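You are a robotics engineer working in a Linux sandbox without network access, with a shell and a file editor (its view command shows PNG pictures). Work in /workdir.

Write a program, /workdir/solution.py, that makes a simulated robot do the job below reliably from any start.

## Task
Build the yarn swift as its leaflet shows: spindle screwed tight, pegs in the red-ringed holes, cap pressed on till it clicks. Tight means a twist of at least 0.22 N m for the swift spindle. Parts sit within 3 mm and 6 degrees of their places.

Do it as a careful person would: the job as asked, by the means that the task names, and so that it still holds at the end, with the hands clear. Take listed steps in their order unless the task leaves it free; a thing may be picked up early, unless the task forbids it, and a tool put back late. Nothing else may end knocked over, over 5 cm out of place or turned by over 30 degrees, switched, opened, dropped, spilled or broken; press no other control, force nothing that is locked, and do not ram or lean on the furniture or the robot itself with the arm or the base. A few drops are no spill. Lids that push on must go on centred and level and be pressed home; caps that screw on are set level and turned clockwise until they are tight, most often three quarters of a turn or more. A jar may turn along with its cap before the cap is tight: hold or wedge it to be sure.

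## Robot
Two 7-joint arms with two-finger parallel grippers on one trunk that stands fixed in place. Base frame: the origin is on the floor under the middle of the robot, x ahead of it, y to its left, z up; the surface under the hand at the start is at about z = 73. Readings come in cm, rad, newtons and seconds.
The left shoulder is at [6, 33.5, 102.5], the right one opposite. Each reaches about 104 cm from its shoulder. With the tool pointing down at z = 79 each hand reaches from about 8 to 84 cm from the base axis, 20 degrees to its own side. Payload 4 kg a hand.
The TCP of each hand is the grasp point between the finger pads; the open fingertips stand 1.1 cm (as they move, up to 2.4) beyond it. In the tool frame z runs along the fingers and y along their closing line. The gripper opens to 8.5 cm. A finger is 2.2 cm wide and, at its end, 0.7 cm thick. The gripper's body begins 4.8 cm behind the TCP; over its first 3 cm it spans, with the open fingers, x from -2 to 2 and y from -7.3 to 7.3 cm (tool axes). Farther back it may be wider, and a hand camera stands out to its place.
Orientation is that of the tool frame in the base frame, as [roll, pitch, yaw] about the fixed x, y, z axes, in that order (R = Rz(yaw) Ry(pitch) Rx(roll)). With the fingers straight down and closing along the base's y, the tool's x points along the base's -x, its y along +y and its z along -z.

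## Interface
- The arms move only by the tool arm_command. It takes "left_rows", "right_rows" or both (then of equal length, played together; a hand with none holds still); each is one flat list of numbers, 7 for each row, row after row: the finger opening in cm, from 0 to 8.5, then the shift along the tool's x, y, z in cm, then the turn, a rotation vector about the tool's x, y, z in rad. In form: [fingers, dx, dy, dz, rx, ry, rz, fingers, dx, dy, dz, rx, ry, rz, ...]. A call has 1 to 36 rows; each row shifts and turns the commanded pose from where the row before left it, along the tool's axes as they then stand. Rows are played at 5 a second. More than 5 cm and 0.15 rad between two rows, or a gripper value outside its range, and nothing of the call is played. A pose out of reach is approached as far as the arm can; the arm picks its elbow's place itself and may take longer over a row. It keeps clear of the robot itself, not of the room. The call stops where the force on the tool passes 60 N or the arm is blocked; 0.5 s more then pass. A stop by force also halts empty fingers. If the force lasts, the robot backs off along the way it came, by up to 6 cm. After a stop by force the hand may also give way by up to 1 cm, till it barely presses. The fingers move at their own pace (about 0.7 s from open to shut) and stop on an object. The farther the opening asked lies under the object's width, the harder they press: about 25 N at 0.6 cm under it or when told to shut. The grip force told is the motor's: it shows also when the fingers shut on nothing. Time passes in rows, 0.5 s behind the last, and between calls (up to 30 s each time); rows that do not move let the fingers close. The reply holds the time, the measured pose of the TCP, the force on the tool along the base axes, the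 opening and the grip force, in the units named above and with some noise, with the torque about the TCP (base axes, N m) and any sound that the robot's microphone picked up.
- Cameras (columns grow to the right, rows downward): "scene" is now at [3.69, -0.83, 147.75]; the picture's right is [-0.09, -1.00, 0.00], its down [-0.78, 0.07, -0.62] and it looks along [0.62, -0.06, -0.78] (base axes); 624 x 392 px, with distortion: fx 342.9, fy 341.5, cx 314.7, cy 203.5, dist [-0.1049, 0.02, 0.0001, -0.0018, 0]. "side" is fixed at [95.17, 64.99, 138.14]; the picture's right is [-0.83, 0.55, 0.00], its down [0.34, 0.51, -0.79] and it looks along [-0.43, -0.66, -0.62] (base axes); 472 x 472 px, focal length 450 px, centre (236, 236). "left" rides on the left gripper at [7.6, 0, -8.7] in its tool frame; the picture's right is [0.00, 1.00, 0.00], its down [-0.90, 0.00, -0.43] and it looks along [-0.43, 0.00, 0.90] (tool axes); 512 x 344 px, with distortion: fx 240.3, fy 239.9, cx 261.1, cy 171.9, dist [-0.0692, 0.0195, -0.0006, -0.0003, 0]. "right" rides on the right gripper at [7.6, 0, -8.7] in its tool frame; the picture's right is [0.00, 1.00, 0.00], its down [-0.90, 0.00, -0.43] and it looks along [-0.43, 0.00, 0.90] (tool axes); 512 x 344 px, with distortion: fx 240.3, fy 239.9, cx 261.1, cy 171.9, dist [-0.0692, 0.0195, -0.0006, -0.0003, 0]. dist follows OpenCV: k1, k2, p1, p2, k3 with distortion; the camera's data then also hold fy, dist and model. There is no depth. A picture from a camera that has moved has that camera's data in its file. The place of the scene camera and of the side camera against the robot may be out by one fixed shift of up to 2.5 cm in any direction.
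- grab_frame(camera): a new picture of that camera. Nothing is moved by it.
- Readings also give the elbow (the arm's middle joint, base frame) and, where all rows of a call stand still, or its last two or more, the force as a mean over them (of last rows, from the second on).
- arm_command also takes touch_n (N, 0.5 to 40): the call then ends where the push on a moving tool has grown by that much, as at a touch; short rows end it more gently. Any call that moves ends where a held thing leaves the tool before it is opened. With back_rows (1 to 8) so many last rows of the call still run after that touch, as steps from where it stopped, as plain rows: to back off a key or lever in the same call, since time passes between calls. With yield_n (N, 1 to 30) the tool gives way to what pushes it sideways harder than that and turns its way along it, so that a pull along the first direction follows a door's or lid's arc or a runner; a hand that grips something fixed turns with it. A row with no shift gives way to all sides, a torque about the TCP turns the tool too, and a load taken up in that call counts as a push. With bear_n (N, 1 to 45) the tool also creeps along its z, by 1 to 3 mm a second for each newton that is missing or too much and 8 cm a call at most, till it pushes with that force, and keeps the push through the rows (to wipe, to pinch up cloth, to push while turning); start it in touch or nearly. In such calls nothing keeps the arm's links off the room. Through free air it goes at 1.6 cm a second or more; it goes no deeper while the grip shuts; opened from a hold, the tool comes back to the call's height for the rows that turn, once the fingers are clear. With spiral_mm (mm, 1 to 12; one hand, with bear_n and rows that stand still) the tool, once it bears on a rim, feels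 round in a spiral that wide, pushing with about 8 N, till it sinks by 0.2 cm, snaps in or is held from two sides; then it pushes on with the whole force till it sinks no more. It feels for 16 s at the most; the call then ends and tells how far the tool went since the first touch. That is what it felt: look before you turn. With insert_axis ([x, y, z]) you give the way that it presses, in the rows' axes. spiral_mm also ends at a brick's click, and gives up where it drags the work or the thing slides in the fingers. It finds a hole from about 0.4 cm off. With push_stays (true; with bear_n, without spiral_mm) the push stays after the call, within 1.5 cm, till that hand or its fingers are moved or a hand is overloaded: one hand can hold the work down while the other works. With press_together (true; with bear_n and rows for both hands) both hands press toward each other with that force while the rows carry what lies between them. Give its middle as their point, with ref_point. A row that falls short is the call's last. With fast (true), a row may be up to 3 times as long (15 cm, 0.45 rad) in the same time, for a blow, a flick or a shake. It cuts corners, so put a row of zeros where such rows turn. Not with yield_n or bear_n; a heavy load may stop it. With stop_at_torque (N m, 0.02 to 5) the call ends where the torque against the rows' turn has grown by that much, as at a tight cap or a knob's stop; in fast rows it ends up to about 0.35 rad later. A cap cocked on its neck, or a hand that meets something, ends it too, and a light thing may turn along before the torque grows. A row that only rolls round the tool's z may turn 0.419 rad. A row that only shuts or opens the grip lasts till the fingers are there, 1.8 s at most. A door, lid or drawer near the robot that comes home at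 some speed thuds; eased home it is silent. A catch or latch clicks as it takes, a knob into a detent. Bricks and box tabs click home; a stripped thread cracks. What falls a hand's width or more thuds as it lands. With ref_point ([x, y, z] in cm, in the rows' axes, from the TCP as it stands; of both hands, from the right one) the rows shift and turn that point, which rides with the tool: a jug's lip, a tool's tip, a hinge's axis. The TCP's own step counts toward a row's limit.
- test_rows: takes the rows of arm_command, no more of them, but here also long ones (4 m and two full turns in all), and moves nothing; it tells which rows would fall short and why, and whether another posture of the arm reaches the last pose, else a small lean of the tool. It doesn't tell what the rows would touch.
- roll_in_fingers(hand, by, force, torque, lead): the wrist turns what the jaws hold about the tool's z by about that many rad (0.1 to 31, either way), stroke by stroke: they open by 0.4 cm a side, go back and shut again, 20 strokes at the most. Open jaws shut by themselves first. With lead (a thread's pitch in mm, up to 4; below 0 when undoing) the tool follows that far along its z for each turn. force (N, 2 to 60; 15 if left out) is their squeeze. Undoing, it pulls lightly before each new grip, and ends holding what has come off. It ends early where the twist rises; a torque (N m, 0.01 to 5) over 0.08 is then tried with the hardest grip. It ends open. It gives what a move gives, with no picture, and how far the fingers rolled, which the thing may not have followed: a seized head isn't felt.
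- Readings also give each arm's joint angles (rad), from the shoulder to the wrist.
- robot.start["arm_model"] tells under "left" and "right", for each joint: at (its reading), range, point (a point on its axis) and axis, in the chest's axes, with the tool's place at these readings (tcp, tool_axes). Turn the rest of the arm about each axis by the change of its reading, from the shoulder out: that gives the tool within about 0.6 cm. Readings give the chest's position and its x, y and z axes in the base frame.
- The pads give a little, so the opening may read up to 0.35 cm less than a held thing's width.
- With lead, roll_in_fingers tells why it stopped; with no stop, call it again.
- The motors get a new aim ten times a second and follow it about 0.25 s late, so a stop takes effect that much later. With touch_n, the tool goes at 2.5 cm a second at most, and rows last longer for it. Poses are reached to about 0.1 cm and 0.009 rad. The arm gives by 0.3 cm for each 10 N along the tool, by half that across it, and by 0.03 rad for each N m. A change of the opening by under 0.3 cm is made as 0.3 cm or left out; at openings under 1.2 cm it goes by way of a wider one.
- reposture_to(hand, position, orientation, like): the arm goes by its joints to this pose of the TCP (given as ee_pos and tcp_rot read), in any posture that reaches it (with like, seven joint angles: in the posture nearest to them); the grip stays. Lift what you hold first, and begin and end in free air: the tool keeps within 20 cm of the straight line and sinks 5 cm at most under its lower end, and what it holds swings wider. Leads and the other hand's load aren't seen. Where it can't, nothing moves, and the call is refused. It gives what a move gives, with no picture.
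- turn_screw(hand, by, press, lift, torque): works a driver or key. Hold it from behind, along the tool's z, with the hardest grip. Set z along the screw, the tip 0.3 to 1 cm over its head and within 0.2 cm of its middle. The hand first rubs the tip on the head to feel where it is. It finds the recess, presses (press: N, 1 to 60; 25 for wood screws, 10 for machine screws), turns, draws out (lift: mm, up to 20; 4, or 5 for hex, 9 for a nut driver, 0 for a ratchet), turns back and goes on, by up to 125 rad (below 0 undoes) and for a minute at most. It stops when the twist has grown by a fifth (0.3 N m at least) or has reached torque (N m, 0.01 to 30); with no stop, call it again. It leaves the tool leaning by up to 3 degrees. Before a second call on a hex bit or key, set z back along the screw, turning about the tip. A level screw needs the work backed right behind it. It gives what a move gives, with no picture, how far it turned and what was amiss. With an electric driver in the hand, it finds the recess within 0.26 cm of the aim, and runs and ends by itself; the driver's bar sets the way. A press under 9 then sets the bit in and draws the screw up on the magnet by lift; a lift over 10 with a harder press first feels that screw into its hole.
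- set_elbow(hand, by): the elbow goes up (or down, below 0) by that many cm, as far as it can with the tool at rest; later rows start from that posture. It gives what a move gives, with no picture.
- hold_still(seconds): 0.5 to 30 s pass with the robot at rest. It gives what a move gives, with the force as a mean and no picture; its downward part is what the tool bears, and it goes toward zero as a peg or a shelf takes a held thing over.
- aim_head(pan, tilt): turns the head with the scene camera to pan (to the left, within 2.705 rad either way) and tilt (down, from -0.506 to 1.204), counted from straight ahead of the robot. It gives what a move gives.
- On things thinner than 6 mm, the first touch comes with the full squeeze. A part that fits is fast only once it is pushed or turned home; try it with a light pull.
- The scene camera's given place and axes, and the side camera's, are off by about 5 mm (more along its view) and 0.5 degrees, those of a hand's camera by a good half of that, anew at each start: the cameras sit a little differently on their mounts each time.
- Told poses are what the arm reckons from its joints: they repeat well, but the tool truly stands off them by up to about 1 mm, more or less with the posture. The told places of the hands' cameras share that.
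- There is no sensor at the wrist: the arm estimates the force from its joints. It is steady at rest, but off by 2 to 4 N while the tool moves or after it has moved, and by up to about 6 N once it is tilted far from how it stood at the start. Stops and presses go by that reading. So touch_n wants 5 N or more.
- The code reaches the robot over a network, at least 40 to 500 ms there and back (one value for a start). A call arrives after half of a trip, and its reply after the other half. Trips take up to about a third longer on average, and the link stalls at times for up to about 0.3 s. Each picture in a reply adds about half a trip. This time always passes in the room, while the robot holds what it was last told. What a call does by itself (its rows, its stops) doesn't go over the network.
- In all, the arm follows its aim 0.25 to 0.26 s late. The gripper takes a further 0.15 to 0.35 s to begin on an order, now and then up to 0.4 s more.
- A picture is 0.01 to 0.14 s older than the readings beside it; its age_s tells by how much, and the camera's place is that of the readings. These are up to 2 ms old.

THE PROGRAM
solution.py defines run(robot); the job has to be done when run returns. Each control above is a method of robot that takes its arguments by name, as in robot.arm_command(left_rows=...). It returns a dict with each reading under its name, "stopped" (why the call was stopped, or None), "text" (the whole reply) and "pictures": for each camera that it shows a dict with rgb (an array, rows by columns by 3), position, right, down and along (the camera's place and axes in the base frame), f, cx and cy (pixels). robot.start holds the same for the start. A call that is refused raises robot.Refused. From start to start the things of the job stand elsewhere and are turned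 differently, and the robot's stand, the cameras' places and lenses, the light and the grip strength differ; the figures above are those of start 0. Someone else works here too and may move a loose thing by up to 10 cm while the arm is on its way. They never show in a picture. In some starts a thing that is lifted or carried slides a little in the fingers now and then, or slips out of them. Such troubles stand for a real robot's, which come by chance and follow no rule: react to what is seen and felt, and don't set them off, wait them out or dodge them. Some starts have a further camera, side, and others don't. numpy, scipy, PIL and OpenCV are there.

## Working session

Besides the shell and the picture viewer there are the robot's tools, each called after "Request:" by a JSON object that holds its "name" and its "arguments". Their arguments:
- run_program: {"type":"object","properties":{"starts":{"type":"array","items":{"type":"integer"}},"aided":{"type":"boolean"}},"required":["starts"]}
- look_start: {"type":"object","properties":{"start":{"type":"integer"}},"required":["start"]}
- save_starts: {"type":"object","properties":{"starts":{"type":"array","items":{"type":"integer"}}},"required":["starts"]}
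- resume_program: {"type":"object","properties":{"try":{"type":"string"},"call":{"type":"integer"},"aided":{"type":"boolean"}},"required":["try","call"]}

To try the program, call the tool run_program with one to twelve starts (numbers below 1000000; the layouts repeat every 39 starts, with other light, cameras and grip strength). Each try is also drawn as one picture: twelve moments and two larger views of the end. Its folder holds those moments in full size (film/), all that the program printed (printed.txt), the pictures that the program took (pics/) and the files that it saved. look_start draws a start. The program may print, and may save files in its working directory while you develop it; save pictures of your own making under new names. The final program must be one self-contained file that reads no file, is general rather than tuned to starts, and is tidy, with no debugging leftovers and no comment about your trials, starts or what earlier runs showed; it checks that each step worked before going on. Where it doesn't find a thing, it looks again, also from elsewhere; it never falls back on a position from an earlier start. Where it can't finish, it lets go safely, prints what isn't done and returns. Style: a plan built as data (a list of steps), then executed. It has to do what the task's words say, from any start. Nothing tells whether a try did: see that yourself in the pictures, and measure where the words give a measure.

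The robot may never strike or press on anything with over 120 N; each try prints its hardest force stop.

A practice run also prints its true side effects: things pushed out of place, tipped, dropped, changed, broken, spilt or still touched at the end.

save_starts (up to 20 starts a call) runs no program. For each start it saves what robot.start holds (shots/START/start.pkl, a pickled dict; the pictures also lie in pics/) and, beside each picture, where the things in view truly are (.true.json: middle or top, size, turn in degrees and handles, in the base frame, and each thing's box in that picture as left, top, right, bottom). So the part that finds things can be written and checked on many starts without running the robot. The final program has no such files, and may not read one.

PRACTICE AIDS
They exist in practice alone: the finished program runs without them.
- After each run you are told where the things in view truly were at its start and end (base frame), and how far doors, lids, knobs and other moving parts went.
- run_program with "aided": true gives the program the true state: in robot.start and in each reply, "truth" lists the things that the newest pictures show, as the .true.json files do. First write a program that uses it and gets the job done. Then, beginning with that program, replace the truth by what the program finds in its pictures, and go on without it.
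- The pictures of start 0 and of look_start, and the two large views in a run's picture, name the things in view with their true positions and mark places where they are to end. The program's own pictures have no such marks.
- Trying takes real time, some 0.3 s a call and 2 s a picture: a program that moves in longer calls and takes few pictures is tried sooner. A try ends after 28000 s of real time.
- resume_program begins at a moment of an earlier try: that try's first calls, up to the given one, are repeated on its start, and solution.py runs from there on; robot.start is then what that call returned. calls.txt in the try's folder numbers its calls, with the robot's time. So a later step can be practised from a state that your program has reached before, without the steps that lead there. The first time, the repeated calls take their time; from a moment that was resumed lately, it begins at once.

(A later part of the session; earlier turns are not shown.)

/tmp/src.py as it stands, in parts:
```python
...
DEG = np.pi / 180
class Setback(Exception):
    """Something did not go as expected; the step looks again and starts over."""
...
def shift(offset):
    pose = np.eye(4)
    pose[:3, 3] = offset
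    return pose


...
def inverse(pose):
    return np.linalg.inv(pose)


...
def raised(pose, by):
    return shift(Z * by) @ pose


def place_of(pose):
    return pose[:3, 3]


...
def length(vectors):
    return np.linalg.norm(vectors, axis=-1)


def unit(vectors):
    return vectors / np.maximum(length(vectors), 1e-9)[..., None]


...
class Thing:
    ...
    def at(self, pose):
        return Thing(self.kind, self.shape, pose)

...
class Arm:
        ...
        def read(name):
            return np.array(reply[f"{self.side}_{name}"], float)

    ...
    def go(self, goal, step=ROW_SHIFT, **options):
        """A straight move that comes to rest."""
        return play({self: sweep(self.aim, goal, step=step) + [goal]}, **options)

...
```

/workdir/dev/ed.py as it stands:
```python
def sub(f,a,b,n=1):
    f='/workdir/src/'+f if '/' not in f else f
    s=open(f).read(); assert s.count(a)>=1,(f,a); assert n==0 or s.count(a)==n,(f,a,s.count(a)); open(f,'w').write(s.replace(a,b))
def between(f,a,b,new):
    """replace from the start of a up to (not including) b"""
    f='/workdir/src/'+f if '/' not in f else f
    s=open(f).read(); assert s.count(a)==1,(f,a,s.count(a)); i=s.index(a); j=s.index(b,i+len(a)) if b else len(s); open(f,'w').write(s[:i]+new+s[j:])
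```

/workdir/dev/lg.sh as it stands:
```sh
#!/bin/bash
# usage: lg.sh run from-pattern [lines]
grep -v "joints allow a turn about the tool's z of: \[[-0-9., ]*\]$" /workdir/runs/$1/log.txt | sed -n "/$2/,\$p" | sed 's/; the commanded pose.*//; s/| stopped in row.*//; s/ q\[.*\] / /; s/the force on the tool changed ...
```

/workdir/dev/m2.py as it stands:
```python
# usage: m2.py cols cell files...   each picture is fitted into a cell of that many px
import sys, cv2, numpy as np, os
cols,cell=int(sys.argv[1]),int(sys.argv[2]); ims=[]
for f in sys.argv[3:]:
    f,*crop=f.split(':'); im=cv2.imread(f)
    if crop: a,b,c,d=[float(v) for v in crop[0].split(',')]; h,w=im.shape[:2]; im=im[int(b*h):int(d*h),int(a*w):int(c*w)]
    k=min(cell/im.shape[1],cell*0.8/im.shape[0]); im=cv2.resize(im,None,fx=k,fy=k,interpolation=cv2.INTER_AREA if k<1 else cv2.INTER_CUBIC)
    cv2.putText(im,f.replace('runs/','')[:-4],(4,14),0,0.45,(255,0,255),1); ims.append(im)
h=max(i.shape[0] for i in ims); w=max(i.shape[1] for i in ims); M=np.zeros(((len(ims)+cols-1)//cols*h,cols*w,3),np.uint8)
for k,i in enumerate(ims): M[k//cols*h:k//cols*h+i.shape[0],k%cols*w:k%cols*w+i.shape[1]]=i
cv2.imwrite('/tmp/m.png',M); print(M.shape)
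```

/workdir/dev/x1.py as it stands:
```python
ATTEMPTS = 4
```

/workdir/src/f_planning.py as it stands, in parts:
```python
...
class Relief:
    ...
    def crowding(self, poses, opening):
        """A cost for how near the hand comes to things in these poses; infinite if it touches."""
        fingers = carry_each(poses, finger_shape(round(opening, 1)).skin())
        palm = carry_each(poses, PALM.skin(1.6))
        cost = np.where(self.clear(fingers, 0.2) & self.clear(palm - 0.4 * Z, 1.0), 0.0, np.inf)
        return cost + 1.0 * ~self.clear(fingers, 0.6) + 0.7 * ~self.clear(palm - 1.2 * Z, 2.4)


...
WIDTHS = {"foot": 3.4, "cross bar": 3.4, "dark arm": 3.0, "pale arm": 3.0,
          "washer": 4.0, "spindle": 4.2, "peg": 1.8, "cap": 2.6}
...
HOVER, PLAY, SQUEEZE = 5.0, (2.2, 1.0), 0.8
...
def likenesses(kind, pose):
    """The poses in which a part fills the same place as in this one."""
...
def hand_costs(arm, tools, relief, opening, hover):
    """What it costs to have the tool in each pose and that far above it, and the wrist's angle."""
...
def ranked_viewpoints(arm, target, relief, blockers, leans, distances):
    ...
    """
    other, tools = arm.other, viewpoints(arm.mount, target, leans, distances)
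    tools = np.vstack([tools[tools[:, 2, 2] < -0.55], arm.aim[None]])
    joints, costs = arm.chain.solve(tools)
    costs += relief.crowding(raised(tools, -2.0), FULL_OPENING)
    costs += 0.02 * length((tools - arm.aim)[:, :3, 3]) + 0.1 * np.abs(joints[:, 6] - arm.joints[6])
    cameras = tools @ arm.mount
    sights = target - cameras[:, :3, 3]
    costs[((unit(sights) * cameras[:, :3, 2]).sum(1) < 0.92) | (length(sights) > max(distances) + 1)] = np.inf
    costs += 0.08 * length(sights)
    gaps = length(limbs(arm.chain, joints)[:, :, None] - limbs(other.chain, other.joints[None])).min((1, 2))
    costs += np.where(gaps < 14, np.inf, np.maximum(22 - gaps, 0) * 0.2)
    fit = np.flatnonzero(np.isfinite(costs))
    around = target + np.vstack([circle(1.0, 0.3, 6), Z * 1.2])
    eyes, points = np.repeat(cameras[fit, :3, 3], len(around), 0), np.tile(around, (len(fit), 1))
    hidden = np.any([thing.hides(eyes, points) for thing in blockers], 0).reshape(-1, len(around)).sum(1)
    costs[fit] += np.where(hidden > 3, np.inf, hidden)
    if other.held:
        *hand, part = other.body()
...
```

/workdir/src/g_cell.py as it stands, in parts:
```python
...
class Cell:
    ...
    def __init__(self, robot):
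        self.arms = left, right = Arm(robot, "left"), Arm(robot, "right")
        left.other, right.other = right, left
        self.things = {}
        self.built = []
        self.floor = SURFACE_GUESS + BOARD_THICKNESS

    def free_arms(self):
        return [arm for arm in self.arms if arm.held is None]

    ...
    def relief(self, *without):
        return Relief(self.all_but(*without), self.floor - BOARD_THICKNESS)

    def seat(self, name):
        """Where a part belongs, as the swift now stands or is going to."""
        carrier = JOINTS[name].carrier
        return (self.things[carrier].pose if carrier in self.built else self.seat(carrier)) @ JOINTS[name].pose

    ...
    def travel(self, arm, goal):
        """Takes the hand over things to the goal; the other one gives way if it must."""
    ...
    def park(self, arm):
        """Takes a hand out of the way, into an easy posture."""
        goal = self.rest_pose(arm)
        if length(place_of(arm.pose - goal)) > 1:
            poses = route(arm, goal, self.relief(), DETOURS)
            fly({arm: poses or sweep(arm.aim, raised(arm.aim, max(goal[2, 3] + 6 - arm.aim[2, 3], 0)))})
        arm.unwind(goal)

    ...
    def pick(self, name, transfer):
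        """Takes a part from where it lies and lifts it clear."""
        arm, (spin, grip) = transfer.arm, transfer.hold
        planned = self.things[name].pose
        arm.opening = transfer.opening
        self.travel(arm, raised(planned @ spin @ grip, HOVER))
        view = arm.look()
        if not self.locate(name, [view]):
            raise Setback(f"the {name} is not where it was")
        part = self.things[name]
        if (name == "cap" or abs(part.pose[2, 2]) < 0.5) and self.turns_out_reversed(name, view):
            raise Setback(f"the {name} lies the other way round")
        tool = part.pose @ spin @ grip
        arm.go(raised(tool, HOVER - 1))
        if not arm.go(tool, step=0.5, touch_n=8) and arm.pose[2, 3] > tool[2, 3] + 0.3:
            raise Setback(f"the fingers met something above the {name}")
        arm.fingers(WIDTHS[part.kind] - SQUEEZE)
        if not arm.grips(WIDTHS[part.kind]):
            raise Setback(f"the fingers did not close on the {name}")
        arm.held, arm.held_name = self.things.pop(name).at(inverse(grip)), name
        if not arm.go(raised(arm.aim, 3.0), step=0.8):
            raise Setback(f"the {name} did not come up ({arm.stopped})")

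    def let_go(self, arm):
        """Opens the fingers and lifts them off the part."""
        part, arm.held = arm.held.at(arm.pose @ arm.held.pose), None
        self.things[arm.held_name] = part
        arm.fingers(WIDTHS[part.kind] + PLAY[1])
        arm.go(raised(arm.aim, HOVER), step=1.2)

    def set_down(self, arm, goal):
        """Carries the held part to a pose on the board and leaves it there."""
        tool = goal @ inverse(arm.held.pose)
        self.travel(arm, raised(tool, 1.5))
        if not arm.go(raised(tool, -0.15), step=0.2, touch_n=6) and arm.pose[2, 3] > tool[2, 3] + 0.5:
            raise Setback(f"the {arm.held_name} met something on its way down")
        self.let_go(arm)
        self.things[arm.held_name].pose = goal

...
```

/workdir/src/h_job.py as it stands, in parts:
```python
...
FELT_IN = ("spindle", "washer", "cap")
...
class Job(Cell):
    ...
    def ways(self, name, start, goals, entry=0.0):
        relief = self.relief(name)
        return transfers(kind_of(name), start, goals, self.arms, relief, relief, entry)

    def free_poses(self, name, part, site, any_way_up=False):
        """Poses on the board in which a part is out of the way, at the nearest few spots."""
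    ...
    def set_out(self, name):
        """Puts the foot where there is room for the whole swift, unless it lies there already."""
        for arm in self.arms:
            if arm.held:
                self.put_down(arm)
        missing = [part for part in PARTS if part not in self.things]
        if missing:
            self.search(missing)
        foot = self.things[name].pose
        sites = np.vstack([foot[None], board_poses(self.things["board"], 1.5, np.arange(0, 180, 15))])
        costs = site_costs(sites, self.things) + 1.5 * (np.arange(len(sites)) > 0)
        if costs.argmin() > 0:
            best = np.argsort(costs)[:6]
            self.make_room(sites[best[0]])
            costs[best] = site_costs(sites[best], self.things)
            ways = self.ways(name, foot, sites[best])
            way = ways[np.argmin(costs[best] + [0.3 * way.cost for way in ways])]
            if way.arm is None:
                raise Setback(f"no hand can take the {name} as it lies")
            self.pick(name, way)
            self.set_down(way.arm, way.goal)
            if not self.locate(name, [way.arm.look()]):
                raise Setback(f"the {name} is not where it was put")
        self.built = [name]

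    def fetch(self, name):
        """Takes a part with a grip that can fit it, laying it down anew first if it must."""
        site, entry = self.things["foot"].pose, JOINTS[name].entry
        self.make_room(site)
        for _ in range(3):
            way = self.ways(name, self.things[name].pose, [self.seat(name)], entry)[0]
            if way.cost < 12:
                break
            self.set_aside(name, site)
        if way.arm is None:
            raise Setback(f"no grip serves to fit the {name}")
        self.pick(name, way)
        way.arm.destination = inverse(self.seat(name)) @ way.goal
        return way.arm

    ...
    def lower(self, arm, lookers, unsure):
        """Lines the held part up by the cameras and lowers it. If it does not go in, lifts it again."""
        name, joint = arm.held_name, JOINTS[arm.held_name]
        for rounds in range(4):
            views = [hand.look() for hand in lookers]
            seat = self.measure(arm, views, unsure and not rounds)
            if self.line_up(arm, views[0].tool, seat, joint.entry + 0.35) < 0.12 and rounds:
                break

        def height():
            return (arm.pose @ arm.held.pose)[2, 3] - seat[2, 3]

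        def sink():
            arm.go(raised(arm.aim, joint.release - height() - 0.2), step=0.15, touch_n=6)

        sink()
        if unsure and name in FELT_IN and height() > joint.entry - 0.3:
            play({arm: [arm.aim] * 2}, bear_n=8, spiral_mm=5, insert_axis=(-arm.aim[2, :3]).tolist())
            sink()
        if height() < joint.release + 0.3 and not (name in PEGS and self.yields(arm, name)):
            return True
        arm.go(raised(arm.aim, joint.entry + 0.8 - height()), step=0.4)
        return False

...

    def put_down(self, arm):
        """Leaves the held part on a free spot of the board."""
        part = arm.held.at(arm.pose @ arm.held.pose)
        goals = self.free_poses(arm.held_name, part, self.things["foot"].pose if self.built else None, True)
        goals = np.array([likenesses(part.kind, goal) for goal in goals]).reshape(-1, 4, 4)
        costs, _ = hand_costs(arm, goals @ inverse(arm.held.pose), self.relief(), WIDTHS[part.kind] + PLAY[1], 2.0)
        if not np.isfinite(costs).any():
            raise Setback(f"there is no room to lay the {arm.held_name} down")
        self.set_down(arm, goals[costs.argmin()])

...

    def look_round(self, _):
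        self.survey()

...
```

```bash
cd /workdir && bash dev/lg.sh 016_start18 "^fit spindle" 48; echo -----; bash dev/lg.sh 016_start29 "^set_out foot" 70 | grep -A8 "^set_down"
```

```text
fit spindle
set_aside spindle 
pick spindle [left cost 2.9 open 6.4]
  #65 t153.6 l n13  p[72.9, 35.66, 81.93] w6.4 F[-0.3, -0.3, 0.5] M[-0.21, 0.04, -0.03] 
locate spindle 
     fit10 locate [ 0.358  0.149 -0.     0.     0.     0.043] spin:62/107
turns_out_reversed spindle 
     fit11 turns_out_reversed [-0.     0.005 -0.     0.     0.     0.   ] spin:61/107
     fit12 turns_out_reversed [-0.006 -0.004  0.     0.     0.     0.007] spin:58/123
  #67 t155.2 l n2  p[73.25, 35.88, 80.93] w6.4 F[-1.2, 0.0, 0.4] M[-0.19, -0.08, -0.02]  
  #68 t157.9 l n10 {'touch_n': 8} p[73.36, 35.83, 77.23] w6.45 F[1.2, -1.1, 6.0] M[-0.27, 0.27, 0.27] 
  #69 t159.9 l n1  p[73.41, 35.54, 77.55] w4.11 F[-1.6, -2.9, 8.5] M[-0.31, 0.18, 0.05]  
  #70 t161.7 l n5  p[73.25, 35.88, 79.9] w4.11 F[-0.2, 0.1, -0.6] M[-0.11, 0.25, -0.12]  
set_down left 
  #71 t164.0 l n7  p[68.43, 28.67, 78.44] w4.11 F[-1.0, 0.1, -1.0] M[-0.02, -0.08, -0.06]  
  #72 t166.4 l n10 {'touch_n': 6} p[68.47, 28.68, 77.55] w4.11 F[-0.3, -0.1, 2.6] M[-0.25, -0.1, 0.14] stopped in row 8: TOUCH
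  SETBACK in set_down: the spindle met something on its way down
  SETBACK in set_aside: the spindle met something on its way down
  SETBACK in fit: the spindle met something on its way down
recover spindle
  #73 t168.4 l n6  p[68.4, 28.62, 82.54] w4.11 F[0.5, 1.0, -1.3] M[-0.13, -0.01, -0.06]  
  #74 t170.4 r n6  p[48.61, -2.37, 82.41] w8.51 F[4.1, 1.8, 0.2] M[-0.26, -0.1, -0.5]  
search  
watch right   
park right
  #75 t174.7 r n16  p[43.05, -45.95, 99.88] w8.51 F[0.1, 0.1, -2.2] M[-0.05, -0.08, 0.0] 
  #76 t178.9 r n16  p[50.03, -1.82, 90.85] w8.51 F[2.2, -0.4, -1.2] M[-0.14, -0.03, -0.02] 
find_again foot 
locate foot 
     fit13 locate [ 0.064  0.039 -0.038 -0.    -0.     0.001] [ 0.006  0.015 -0.    -0.     0.     0.001] foot:80/98 cros:134/146
fit spindle
park right
  #78 t183.6 r n16  p[42.99, -46.03, 99.67] w8.51 F[1.4, -0.1, -1.9] M[-0.14, 0.27, -0.1] 
park left
  #79 t187.9 l n13  p[42.95, 45.81, 99.98] w4.11 F[1.4, 0.0, 0.0] M[-0.03, 0.17, -0.04] 
  SETBACK in travel: the left hand has no free way
  SETBACK in fit: the left hand has no free way
recover spindle
search  
watch right   
  #80 t193.9 r n19  p[53.05, 11.33, 93.65] w8.51 F[0.3, 0.7, -0.9] M[-0.12, -0.07, -0.11] 
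find_again foot 
locate foot 
     fit14 locate [-0.038 -0.012 -0.055 -0.     0.    -0.001] [ 0.002  0.003  0.    -0.     0.     0.003] foot:114/134 cros:132/147
fit spindle
park right
  #82 t199.2 r n19  p[42.82, -45.98, 99.8] w8.51 F[0.7, 0.9, -1.1] M[-0.21, -0.02, 0.12] 
park left
-----
set_down right 
  #22 t66.5 r n15  p[52.8, -34.55, 77.92] w2.99 F[-1.2, 1.5, -1.9] M[-0.48, -0.13, -0.06] 
  #23 t69.2 r n9 {'touch_n': 6} p[52.89, -34.54, 76.52] w2.99 F[-2.1, -0.1, 0.1] M[-0.35, 0.01, -0.13] stopped in row 9: TOUCH
let_go right
  #24 t70.4 r n1  p[52.88, -34.54, 76.51] w4.03 F[-1.6, -0.1, -0.3] M[-0.2, -0.03, -0.09]  
  #25 t72.1 r n6  p[52.93, -34.57, 81.56] w4.03 F[-1.7, -0.4, -1.6] M[0.03, -0.03, -0.14]  
pick foot [right cost 1.6 open 5.6]
  #26 t76.7 r n13  p[77.43, -11.6, 81.69] w5.64 F[-1.0, 0.7, 0.3] M[-0.28, 0.07, -0.09] 
locate foot 
--
set_down right 
  #32 t86.2 r n12  p[60.4, 1.48, 77.9] w3.43 F[-2.1, 0.0, -1.8] M[0.0, -0.16, -0.01] 
  #33 t88.3 r n10 {'touch_n': 6} p[60.49, 1.55, 76.96] w3.41 F[-1.2, 0.6, 0.9] M[-0.23, 0.02, 0.09] stopped in row 8: TOUCH
  SETBACK in set_down: the foot met something on its way down
  SETBACK in set_out: the foot met something on its way down
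recover foot
  #34 t90.0 r n6  p[60.4, 1.62, 81.87] w3.41 F[-1.5, 0.5, -1.2] M[-0.16, -0.13, -0.08]  
search  
park left
--
set_down right 
  #37 t93.5 r n9  p[62.29, 1.77, 77.89] w3.41 F[-2.1, -0.6, -0.9] M[0.04, -0.22, -0.01] 
  #38 t95.8 r n10 {'touch_n': 6} p[62.37, 1.77, 76.97] w3.41 F[-1.5, 0.2, 1.6] M[-0.13, 0.06, -0.08] stopped in row 9: TOUCH
  SETBACK in set_down: the foot met something on its way down
  SETBACK in put_down: the foot met something on its way down
  SETBACK in set_out: the foot met something on its way down
recover foot
  #39 t97.5 r n6  p[62.33, 1.79, 81.93] w3.41 F[0.1, 0.1, -1.4] M[-0.23, 0.14, -0.1]  
search  
--
set_down right 
  #42 t100.4 r n6  p[62.36, 1.74, 77.95] w3.41 F[-1.3, 0.4, -2.1] M[-0.28, -0.06, 0.0]  
  #43 t102.4 r n10 {'touch_n': 6} p[62.4, 1.78, 76.93] w3.41 F[-1.1, -0.2, 2.2] M[-0.05, 0.01, -0.18] stopped in row 7: TOUCH
let_go right
  #44 t103.5 r n1  p[62.4, 1.78, 76.93] w4.45 F[0.0, 0.2, 1.3] M[-0.17, 0.12, -0.11]  
  #45 t105.3 r n6  p[62.35, 1.76, 81.97] w4.45 F[-2.2, 0.1, -0.2] M[-0.27, -0.1, -0.02]  
pick foot [right cost 0.1 open 5.6]
  #46 t111.3 r n6  p[62.37, 1.76, 81.44] w5.64 F[-0.7, 0.8, -0.2] M[-0.14, 0.21, 0.09]  
locate foot 
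--
set_down right 
  #52 t120.7 r n9  p[60.33, 1.57, 77.98] w3.41 F[-2.0, 0.3, -1.6] M[-0.18, -0.16, -0.11] 
  #53 t123.4 r n10 {'touch_n': 6} p[60.39, 1.55, 76.5] w3.41 F[-0.6, -0.8, 1.4] M[-0.09, -0.05, -0.11] stopped in row 10: TOUCH
let_go right
  #54 t124.5 r n1  p[60.39, 1.54, 76.5] w4.45 F[-1.1, -0.2, -0.8] M[-0.02, -0.11, 0.03]  
```

```bash
cd /workdir && bash dev/lg.sh 016_start29 "^pick foot" 14; bash dev/lg.sh 016_start18 "=== look_round" 14 | grep spindle; python3 dev/m2.py 3 520 runs/016_start18/fit010_0.jpg runs/016_start18/fit012_0.jpg runs/016_start29/fit002_0.jpg; bash dev/lg.sh 016_start11 "^fit washer" 75 | grep -v "^compare\|watch"
```

```text
pick foot [right cost 1.6 open 5.6]
  #26 t76.7 r n13  p[77.43, -11.6, 81.69] w5.64 F[-1.0, 0.7, 0.3] M[-0.28, 0.07, -0.09] 
locate foot 
     fit2 locate [ 0.019  0.005 -0.     0.     0.    -0.001] foot:152/164
  #28 t77.8 r n2  p[77.46, -11.57, 80.8] w5.64 F[-1.7, 0.5, 0.4] M[-0.26, -0.1, -0.16]  
  #29 t80.3 r n10 {'touch_n': 8} p[77.45, -11.6, 76.77] w5.64 F[-0.6, 0.4, 2.4] M[-0.17, 0.07, -0.12] 
  #30 t81.7 r n1  p[77.47, -11.62, 76.82] w3.51 F[-0.3, 0.3, 2.6] M[-0.14, 0.02, -0.13]  
  #31 t83.2 r n5  p[77.5, -11.57, 79.71] w3.43 F[-1.8, -1.1, -2.3] M[0.03, -0.08, -0.05]  
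set_down right 
  #32 t86.2 r n12  p[60.4, 1.48, 77.9] w3.43 F[-2.1, 0.0, -1.8] M[0.0, -0.16, -0.01] 
  #33 t88.3 r n10 {'touch_n': 6} p[60.49, 1.55, 76.96] w3.41 F[-1.2, 0.6, 0.9] M[-0.23, 0.02, 0.09] stopped in row 8: TOUCH
  SETBACK in set_down: the foot met something on its way down
  SETBACK in set_out: the foot met something on its way down
recover foot
      spindle    [72.9  34.37 75.9 ] [-0.01  1.   -0.  ] -93.7
(416, 1074, 3)
fit washer
pick washer [left cost 0.0 open 6.2]
  #107 t419.1 l n10  p[64.55, 23.17, 81.68] w6.27 F[-0.1, -0.7, 0.3] M[0.15, 0.1, -0.04] 
locate washer 
     fit24 locate [-0.049  0.068 -0.    -0.    -0.     0.   ] wash:55/75
  #109 t420.4 l n2  p[64.43, 23.31, 80.68] w6.27 F[-0.3, 0.3, 1.1] M[-0.02, 0.0, -0.03]  
  #110 t423.0 l n10 {'touch_n': 8} p[64.49, 23.35, 76.69] w6.27 F[0.1, 0.5, 0.6] M[0.0, 0.04, 0.0] 
  #111 t424.9 l n1  p[64.5, 23.35, 76.71] w3.9 F[0.1, 0.5, 0.7] M[-0.01, 0.03, 0.0]  
  #112 t426.6 l n5  p[64.44, 23.32, 79.67] w3.9 F[-1.3, 0.2, -1.2] M[0.04, -0.17, -0.12]  
  #113 t429.3 l n10  p[68.95, 3.7, 85.99] w3.9 F[0.0, 0.1, -2.2] M[0.0, 0.11, -0.1] 
  #114 t432.2 r n6  p[69.09, -6.25, 81.55] w8.51 F[-1.6, 3.5, 0.1] M[-0.1, -0.13, -0.27]  
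lower left  
     fit25 compare [-0.005  0.012  0.026 -0.002  0.017  0.   ] [ 0.005 -0.001 -0.052 -0.    -0.001 -0.   ] [ 0.008  0.002  0.    -0.     0.     0.021] [-0.    -0.     0.051  0.     0.     0.   ] [-0.056 -0.082 -0.046 -0.001 -0.001
  #117 t434.3 l n3  p[69.14, 3.76, 84.98] w3.9 F[-0.2, 0.0, -1.1] M[-0.06, 0.02, -0.21]  
  #118 t435.3 l n2  p[69.13, 3.76, 84.97] w3.9 F[0.1, 0.3, -1.2] M[-0.08, 0.07, -0.19]  
     fit26 compare [-0.149 -0.008  0.242 -0.    -0.039  0.   ] [-0.007  0.013 -0.031 -0.    -0.001 -0.   ] [ 0.007  0.003  0.    -0.     0.     0.022] [ 0.     0.    -0.025  0.    -0.     0.   ] [-0.053 -0.098 -0.024 -0.001 -0.   
  #121 t437.2 l n2  p[69.14, 3.69, 85.26] w3.9 F[0.4, -0.2, -1.1] M[0.03, 0.01, -0.08]  
     fit27 compare [ 0.021  0.004 -0.018 -0.001 -0.025 -0.   ] [-0.003 -0.029 -0.043 -0.    -0.001  0.   ] [ 0.009  0.002  0.    -0.     0.     0.022] [-0.    -0.     0.091 -0.    -0.     0.   ] [-0.045 -0.07  -0.04  -0.001 -0.001
  #124 t439.0 l n2  p[69.13, 3.71, 85.26] w3.9 F[-0.4, 0.7, -0.9] M[-0.16, -0.15, -0.14]  
  #125 t441.2 l n24 {'touch_n': 6} p[69.08, 3.77, 84.45] w3.9 F[-0.9, 1.3, 1.1] M[-0.14, -0.05, -0.12] stopped in row 8: TOUCH
  #126 t442.9 l n5  p[69.1, 3.68, 85.67] w3.9 F[-1.3, 1.1, -1.9] M[-0.13, -0.07, -0.13]  
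lower left  
     fit28 compare [ 0.129 -0.008 -0.231 -0.001  0.055  0.   ] [-0.022  0.023 -0.057 -0.    -0.001 -0.   ] [ 0.006  0.004  0.    -0.    -0.     0.022] [0.    0.    0.111 0.    0.    0.   ] [-0.038 -0.082 -0.048 -0.001 -0.     0.  
  #129 t445.0 l n3  p[69.04, 3.76, 85.0] w3.9 F[-2.1, 0.4, 0.4] M[-0.04, -0.26, -0.12]  
  #130 t446.1 l n2  p[69.15, 3.73, 85.06] w3.9 F[-1.5, 0.6, 0.4] M[-0.09, -0.22, -0.15]  
     fit29 compare [-0.173 -0.     0.269 -0.    -0.033  0.   ] [ 0.016 -0.001 -0.044 -0.    -0.001  0.   ] [ 0.006  0.001  0.    -0.    -0.     0.021] [ 0.    -0.    -0.051  0.    -0.     0.   ] [-0.062 -0.089 -0.033 -0.001 -0.   
  #133 t447.9 l n2  p[69.15, 3.63, 85.28] w3.9 F[-1.8, 1.4, 0.2] M[-0.17, -0.27, -0.06]  
     fit30 compare [ 0.011  0.008 -0.019 -0.    -0.008 -0.   ] [-0.014  0.028 -0.039 -0.    -0.001  0.   ] [ 0.008  0.003  0.    -0.    -0.     0.022] [-0.    -0.    -0.002 -0.    -0.    -0.   ] [-0.041 -0.108 -0.034 -0.001 -0.   
  #136 t450.9 l n24 {'touch_n': 6} p[69.19, 3.67, 84.54] w3.9 F[-1.7, 2.4, 2.8] M[-0.25, -0.11, 0.01] stopped in row 8: TOUCH
  #137 t452.4 l n4  p[69.17, 3.63, 85.67] w3.9 F[-1.0, 1.0, -1.9] M[-0.18, -0.03, -0.1]  
lower left  
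     fit31 compare [-0.049  0.004  0.055  0.     0.016 -0.   ] [-0.024 -0.009 -0.024 -0.    -0.001 -0.   ] [ 0.008  0.003  0.    -0.    -0.     0.022] [-0.    -0.    -0.144 -0.    -0.    -0.   ] [-0.033 -0.096 -0.018 -0.001 -0.   
  #140 t454.3 l n2  p[69.21, 3.64, 85.28] w3.9 F[-1.7, 1.2, 0.4] M[-0.19, -0.14, -0.04]  
     fit32 compare [ 0.036 -0.004 -0.057 -0.     0.005  0.   ] [ 0.009 -0.001 -0.043 -0.    -0.001  0.   ] [ 0.005  0.006  0.    -0.    -0.     0.022] [ 0.     0.    -0.096 -0.    -0.    -0.   ] [-0.032 -0.092 -0.036 -0.001 -0.   
  #143 t456.1 l n2  p[69.18, 3.57, 85.24] w3.9 F[-1.3, 0.9, 0.0] M[-0.12, -0.05, -0.02]  
  #144 t457.1 l n2  p[69.22, 3.61, 85.24] w3.9 F[-1.6, 1.0, 0.1] M[-0.14, -0.15, 0.01]  
  #145 t459.5 l n24 {'touch_n': 6} p[69.21, 3.64, 84.52] w3.9 F[-1.7, 1.1, 1.2] M[-0.09, -0.07, 0.03] stopped in row 9: TOUCH
  #146 t460.9 l n4  p[69.24, 3.66, 85.71] w3.9 F[-0.7, -0.5, -3.0] M[-0.02, -0.03, -0.08]  
  SETBACK in fit: the washer did not go in
recover washer
  #147 t462.7 l n6  p[69.26, 3.63, 90.68] w3.9 F[-1.7, 0.7, -1.6] M[-0.08, -0.15, -0.12]  
  #148 t464.6 r n6  p[69.07, -6.22, 86.52] w8.51 F[-0.4, 1.7, -1.0] M[0.13, -0.05, -0.24]  
search  
  #149 t471.2 r n28  p[69.04, -13.17, 83.41] w8.51 F[-1.0, 1.8, -0.4] M[0.02, 0.01, -0.18] 
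find_again foot 
locate foot 
     fit33 locate [ 0.017  0.069 -0.112  0.    -0.     0.001] [ 0.004 -0.008 -0.     0.     0.     0.021] foot:100/110 cros:86/94 spin:83/125
fit washer
  #151 t473.5 l n6  p[69.17, 3.62, 86.39] w3.9 F[-1.4, 0.2, -0.8] M[-0.02, -0.13, -0.03]  
  #152 t479.1 r n19  p[58.26, 6.7, 84.78] w8.51 F[-2.0, 0.0, 0.9] M[0.22, -0.04, -0.01] 
lower left  
     fit34 compare [ 0.13   0.008 -0.197  0.001  0.     0.   ] [ 0.018  0.069 -0.044  0.     0.    -0.001] [ 0.009  0.007  0.     0.    -0.     0.023] [-0.    -0.     0.086 -0.     0.    -0.   ] [ 0.031 -0.061 -0.049  0.     0.   
  #155 t481.4 l n4  p[69.16, 3.75, 84.97] w3.9 F[-1.7, -1.2, 1.3] M[0.22, -0.03, -0.04]  
     fit35 compare [ 0.038 -0.006 -0.045 -0.    -0.006  0.   ] [-0.005 -0.013 -0.037  0.    -0.    -0.   ] [ 0.008  0.008  0.     0.    -0.     0.023] [ 0.     0.     0.155 -0.     0.    -0.   ] [ 0.036 -0.041 -0.047  0.     0.   
  #158 t483.2 l n2  p[69.05, 3.76, 85.01] w3.9 F[-0.9, -0.4, 0.1] M[0.06, 0.03, -0.03]  
  #159 t488.6 l n24 {'touch_n': 6} p[69.09, 3.75, 81.57] w3.9 F[-0.9, -0.4, 0.3] M[0.0, -0.09, -0.05] 
let_go left
  #160 t489.9 l n1  p[69.09, 3.75, 81.59] w4.99 F[-1.0, -0.4, 0.3] M[0.0, -0.09, -0.05]  
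  #161 t491.7 l n6  p[69.13, 3.71, 86.55] w4.99 F[-1.3, -0.5, -0.8] M[0.21, -0.14, -0.16]  
     fit36 compare [-0.022  0.013 -0.035 -0.005 -0.003  0.001] [ 0.002  0.011 -0.057  0.    -0.    -0.   ] [ 0.006  0.011  0.    -0.    -0.     0.023] [ 0.     0.     0.004  0.     0.    -0.   ] [ 0.032 -0.049 -0.05   0.     0.002
=== fit washer at call 163
```

View /tmp/m.png

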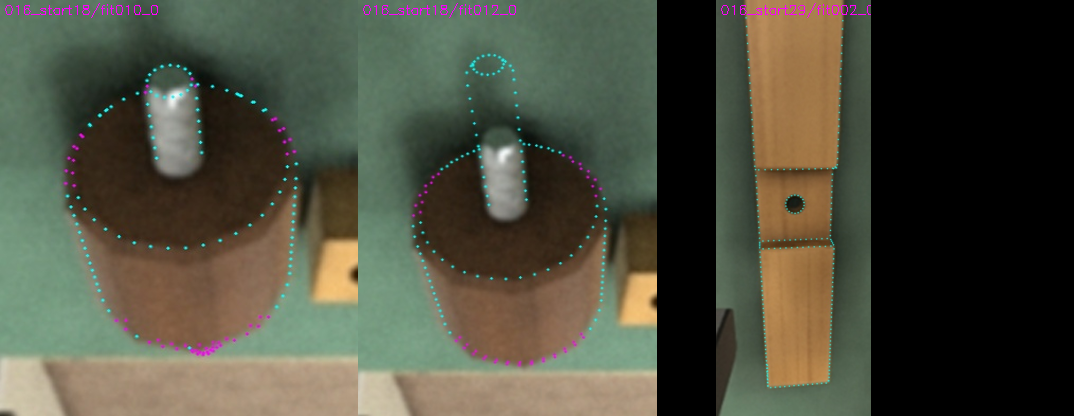

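```bash
cd /workdir && grep "fit2[567] \|fit3[45] " runs/016_start11/log.txt | sed 's/.*\] //'; python3 dev/m2.py 3 560 runs/016_start11/fit025_0.jpg runs/016_start11/fit025_1.jpg runs/016_start11/fit026_1.jpg runs/016_start11/fit026_0.jpg runs/016_start11/fit027_1.jpg runs/016_start11/fit035_1.jpg
```

```text
wash:63/78 foot:72/88 cros:69/78 spin:34/68 wash:24/32 foot:95/110 cros:53/59 spin:101/130
wash:62/74 foot:70/86 cros:69/76 spin:28/63 wash:43/59 foot:93/106 cros:53/59 spin:101/130
wash:59/72 foot:68/82 cros:60/68 spin:24/58 wash:48/62 foot:94/110 cros:53/59 spin:101/130
wash:61/75 foot:71/85 cros:68/75 spin:33/66 wash:51/72 foot:62/78 cros:99/106 spin:51/91
wash:59/74 foot:69/83 cros:66/74 spin:24/59 wash:49/68 foot:58/72 cros:99/106 spin:39/70
(896, 1680, 3)
```

View /tmp/m.png

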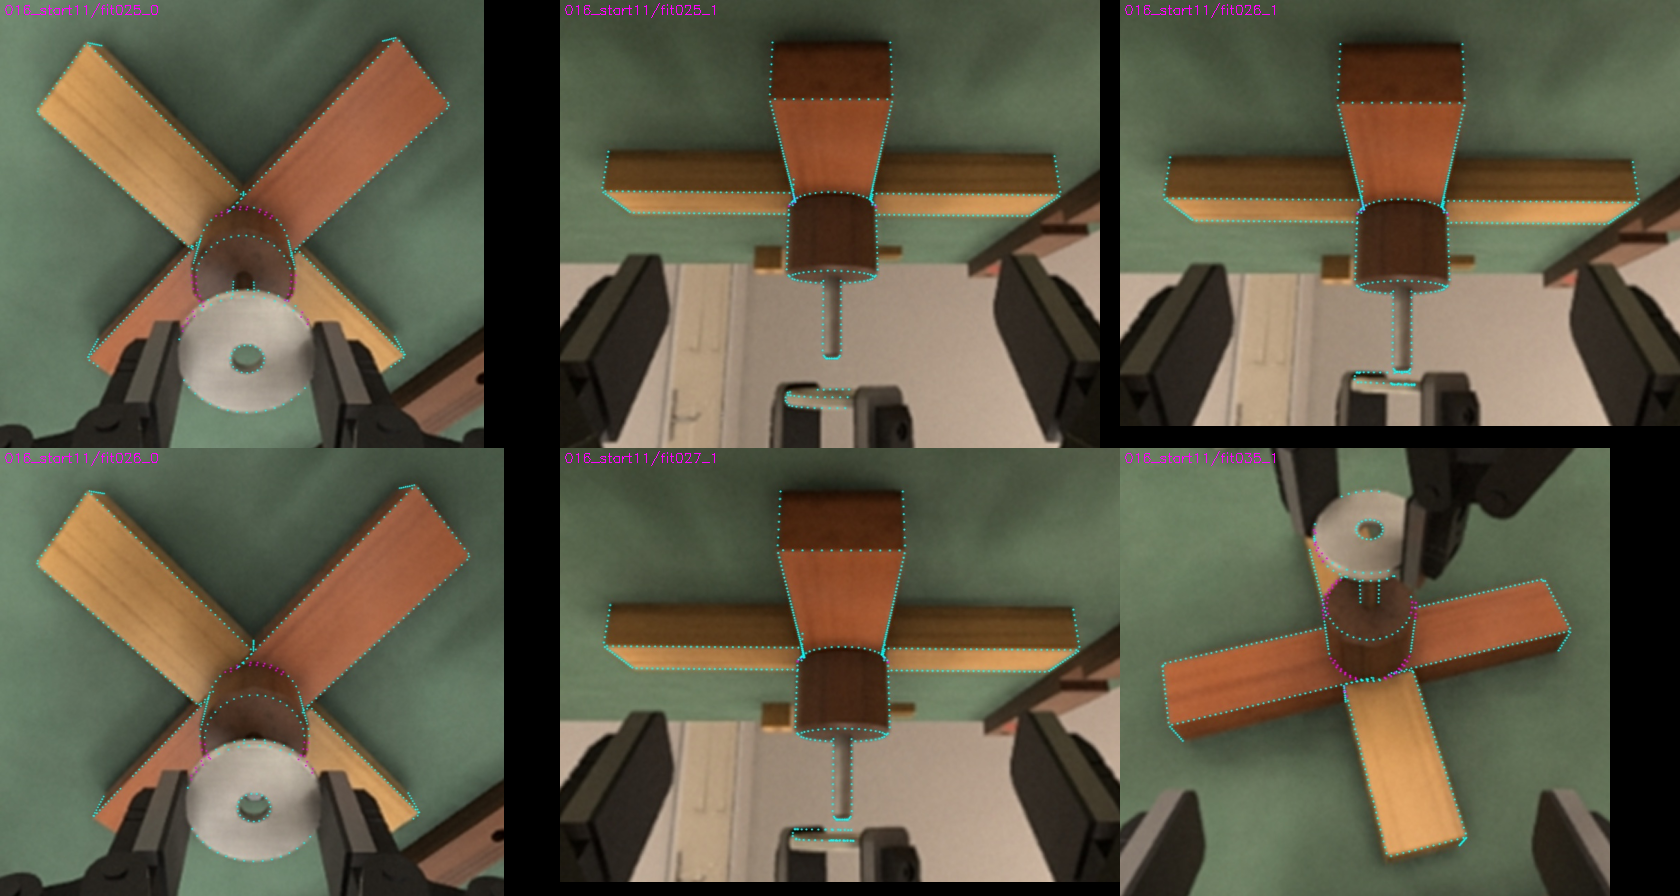

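```bash
cd /workdir && cat > /tmp/e4.py <<'EOF'
exec(open('/workdir/dev/ed.py').read())
sub('f_planning.py', '''    costs[((unit(sights) * cameras[:, :3, 2]).sum(1) < 0.92) | (length(sights) > max(distances) + 1)] = np.inf
    costs += 0.08 * length(sights)
''', '''    centred = (unit(sights) * cameras[:, :3, 2]).sum(1) > 0.92
    steep = -unit(sights)[:, 2] > np.cos((max(leans) + 2) * DEG)
    costs += np.where(centred & steep & (length(sights) < max(distances) + 1), 0.08 * length(sights), np.inf)
''')
sub('h_job.py', 'if unsure and name in FELT_IN and height() > joint.entry - 0.3:', 'if unsure and name in FELT_IN and height() > joint.release + 0.3:')
sub('g_cell.py', '''        tool = part.pose @ spin @ grip
        arm.go(raised(tool, HOVER - 1))
''', '''        tool = part.pose @ spin @ grip
        shifted = length(place_of(tool - planned)) > 0.2
        if shifted and np.isinf(self.relief(name).crowding(tool[None], arm.opening)[0]):
            raise Setback(f"the fingers have no room beside the {name}")
        arm.go(raised(tool, HOVER - 1))
''')
sub('g_cell.py', '''        planned = self.things[name].pose
        arm.opening = transfer.opening
        self.travel(arm, raised(planned @ spin @ grip, HOVER))
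''', '''        planned = self.things[name].pose @ spin @ grip
        arm.opening, arm.destination = transfer.opening, None
        self.travel(arm, raised(planned, HOVER))
''')
sub('g_cell.py', '''        arm.held, arm.held_name = self.things.pop(name).at(inverse(grip)), name
''', '''        short = shift(place_of(inverse(arm.pose) @ tool) * [1, 0, 1])
        arm.held, arm.held_name = self.things.pop(name).at(short @ inverse(grip)), name
''')
sub('g_cell.py', '''        self.travel(arm, raised(tool, 1.5))
        if not arm.go(raised(tool, -0.15), step=0.2, touch_n=6) and arm.pose[2, 3] > tool[2, 3] + 0.5:
''', '''        self.travel(arm, raised(tool, 2.0))
        if not arm.go(raised(tool, -0.3), step=0.2, touch_n=6) and arm.pose[2, 3] > tool[2, 3] + 1.0:
''')
sub('h_job.py', '''        for _ in range(3):
            way = self.ways(name, self.things[name].pose, [self.seat(name)], entry)[0]
            if way.cost < 12:
                break
''', '''        for turns_left in (3, 2, 1, 0):
            way = self.ways(name, self.things[name].pose, [self.seat(name)], entry)[0]
            if way.cost < 12 or not turns_left:
                break
''')
sub('h_job.py', '''        for arm in self.arms:
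            if arm.held:
                self.put_down(arm)
        missing''', '''        missing''')
between('h_job.py', '    def put_down(self, arm):', '    def look_round(', '''    def put_down(self, arm, any_way_up=False):
        """Leaves the held part on a free spot of the board. Tells whether there was one for it, as it is held."""
        part = arm.held.at(arm.pose @ arm.held.pose)
        goals = self.free_poses(arm.held_name, part, self.things["foot"].pose if self.built else None, any_way_up)
        goals = np.array([likenesses(part.kind, goal) for goal in goals]).reshape(-1, 4, 4)
        costs, _ = hand_costs(arm, goals @ inverse(arm.held.pose), self.relief(), WIDTHS[part.kind] + PLAY[1], 2.0)
        if np.isfinite(costs).any():
            self.set_down(arm, goals[costs.argmin()])
        return arm.held is None

    def give_up(self, arm):
        """Empties the hand, if need be right below where it is, and takes it away."""
        with suppress(Setback):
            if arm.held:
                self.put_down(arm, True)
        if arm.held:
            arm.go(raised(arm.aim, self.floor - arm.aim[2, 3]), step=0.4, touch_n=6)
            self.let_go(arm)
        self.park(arm)

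''')
sub('h_job.py', '''            self.built = []
''', '''            self.built = []
        for arm in self.arms:
            if arm.held and not self.put_down(arm) and arm.destination is None:
                raise Setback(f"there is no room to lay the {arm.held_name} down")
''')
EOF
python3 /tmp/e4.py; bash dev/lg.sh 016_start0 "^fit peg 1" 26; python3 dev/build.py dev/x1.py
```

```text
fit peg 1
pick peg 1 [right cost 0.2 open 4.0]
  #180 t480.7 r n11  p[66.61, -28.61, 88.08] w4.03 F[-1.2, 1.5, -1.0] M[-0.18, -0.17, -0.07] 
locate peg 1 
     fit35 locate [-0.033  0.018  0.    -0.    -0.    -0.   ] peg:54/93
  #182 t481.8 r n2  p[66.59, -28.61, 87.08] w4.03 F[-1.4, 1.1, -0.5] M[-0.21, -0.27, -0.11]  
  #183 t484.4 r n10 {'touch_n': 8} p[66.58, -28.54, 83.03] w4.03 F[-0.4, 2.0, -0.8] M[-0.37, -0.08, -0.13] 
  #184 t485.7 r n1  p[66.59, -28.54, 83.05] w1.78 F[-0.4, 2.1, -0.5] M[-0.39, -0.08, -0.13]  
  #185 t487.0 r n5  p[66.63, -28.63, 86.11] w0.93 F[0.4, 2.1, -1.3] M[-0.34, 0.08, -0.08]  stopped in row 5: the held thing left the tool
  SETBACK in pick: the peg 1 did not come up (stopped in row 5: the held thing left the tool
  SETBACK in fit: the peg 1 did not come up (stopped in row 5: the held thing left the tool
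recover peg 1
  #186 t488.8 l n6  p[57.11, 8.38, 89.65] w8.51 F[0.5, -0.4, -0.8] M[0.31, 0.22, -0.18]  
  #187 t489.9 r n1  p[66.63, -28.62, 86.1] w2.41 F[0.3, 2.2, -1.6] M[-0.35, 0.05, -0.09]  
  #188 t491.7 r n6  p[66.64, -28.59, 91.11] w2.41 F[-0.2, 0.3, -0.5] M[-0.07, -0.11, -0.13]  
search  
watch right   
  #189 t494.4 r n6  p[66.63, -28.59, 91.07] w8.51 F[-0.3, 0.2, -0.6] M[-0.05, -0.13, -0.12]  
find_again foot 
locate foot 
     fit36 locate [-0.061 -0.068 -0.062 -0.     0.    -0.001] [-0.001 -0.001 -0.     0.     0.    -0.005] foot:51/67 cros:10/18 spin:6/19 wash:0/0
find_again dark arm 
locate dark arm 
     fit37 locate [ 0.004  0.086 -0.04   0.    -0.    -0.003] [ 0.001  0.    -0.    -0.    -0.     0.002] dark:2/2 pale:153/199
find_again peg 1 
fit peg 1
2061 lines
```

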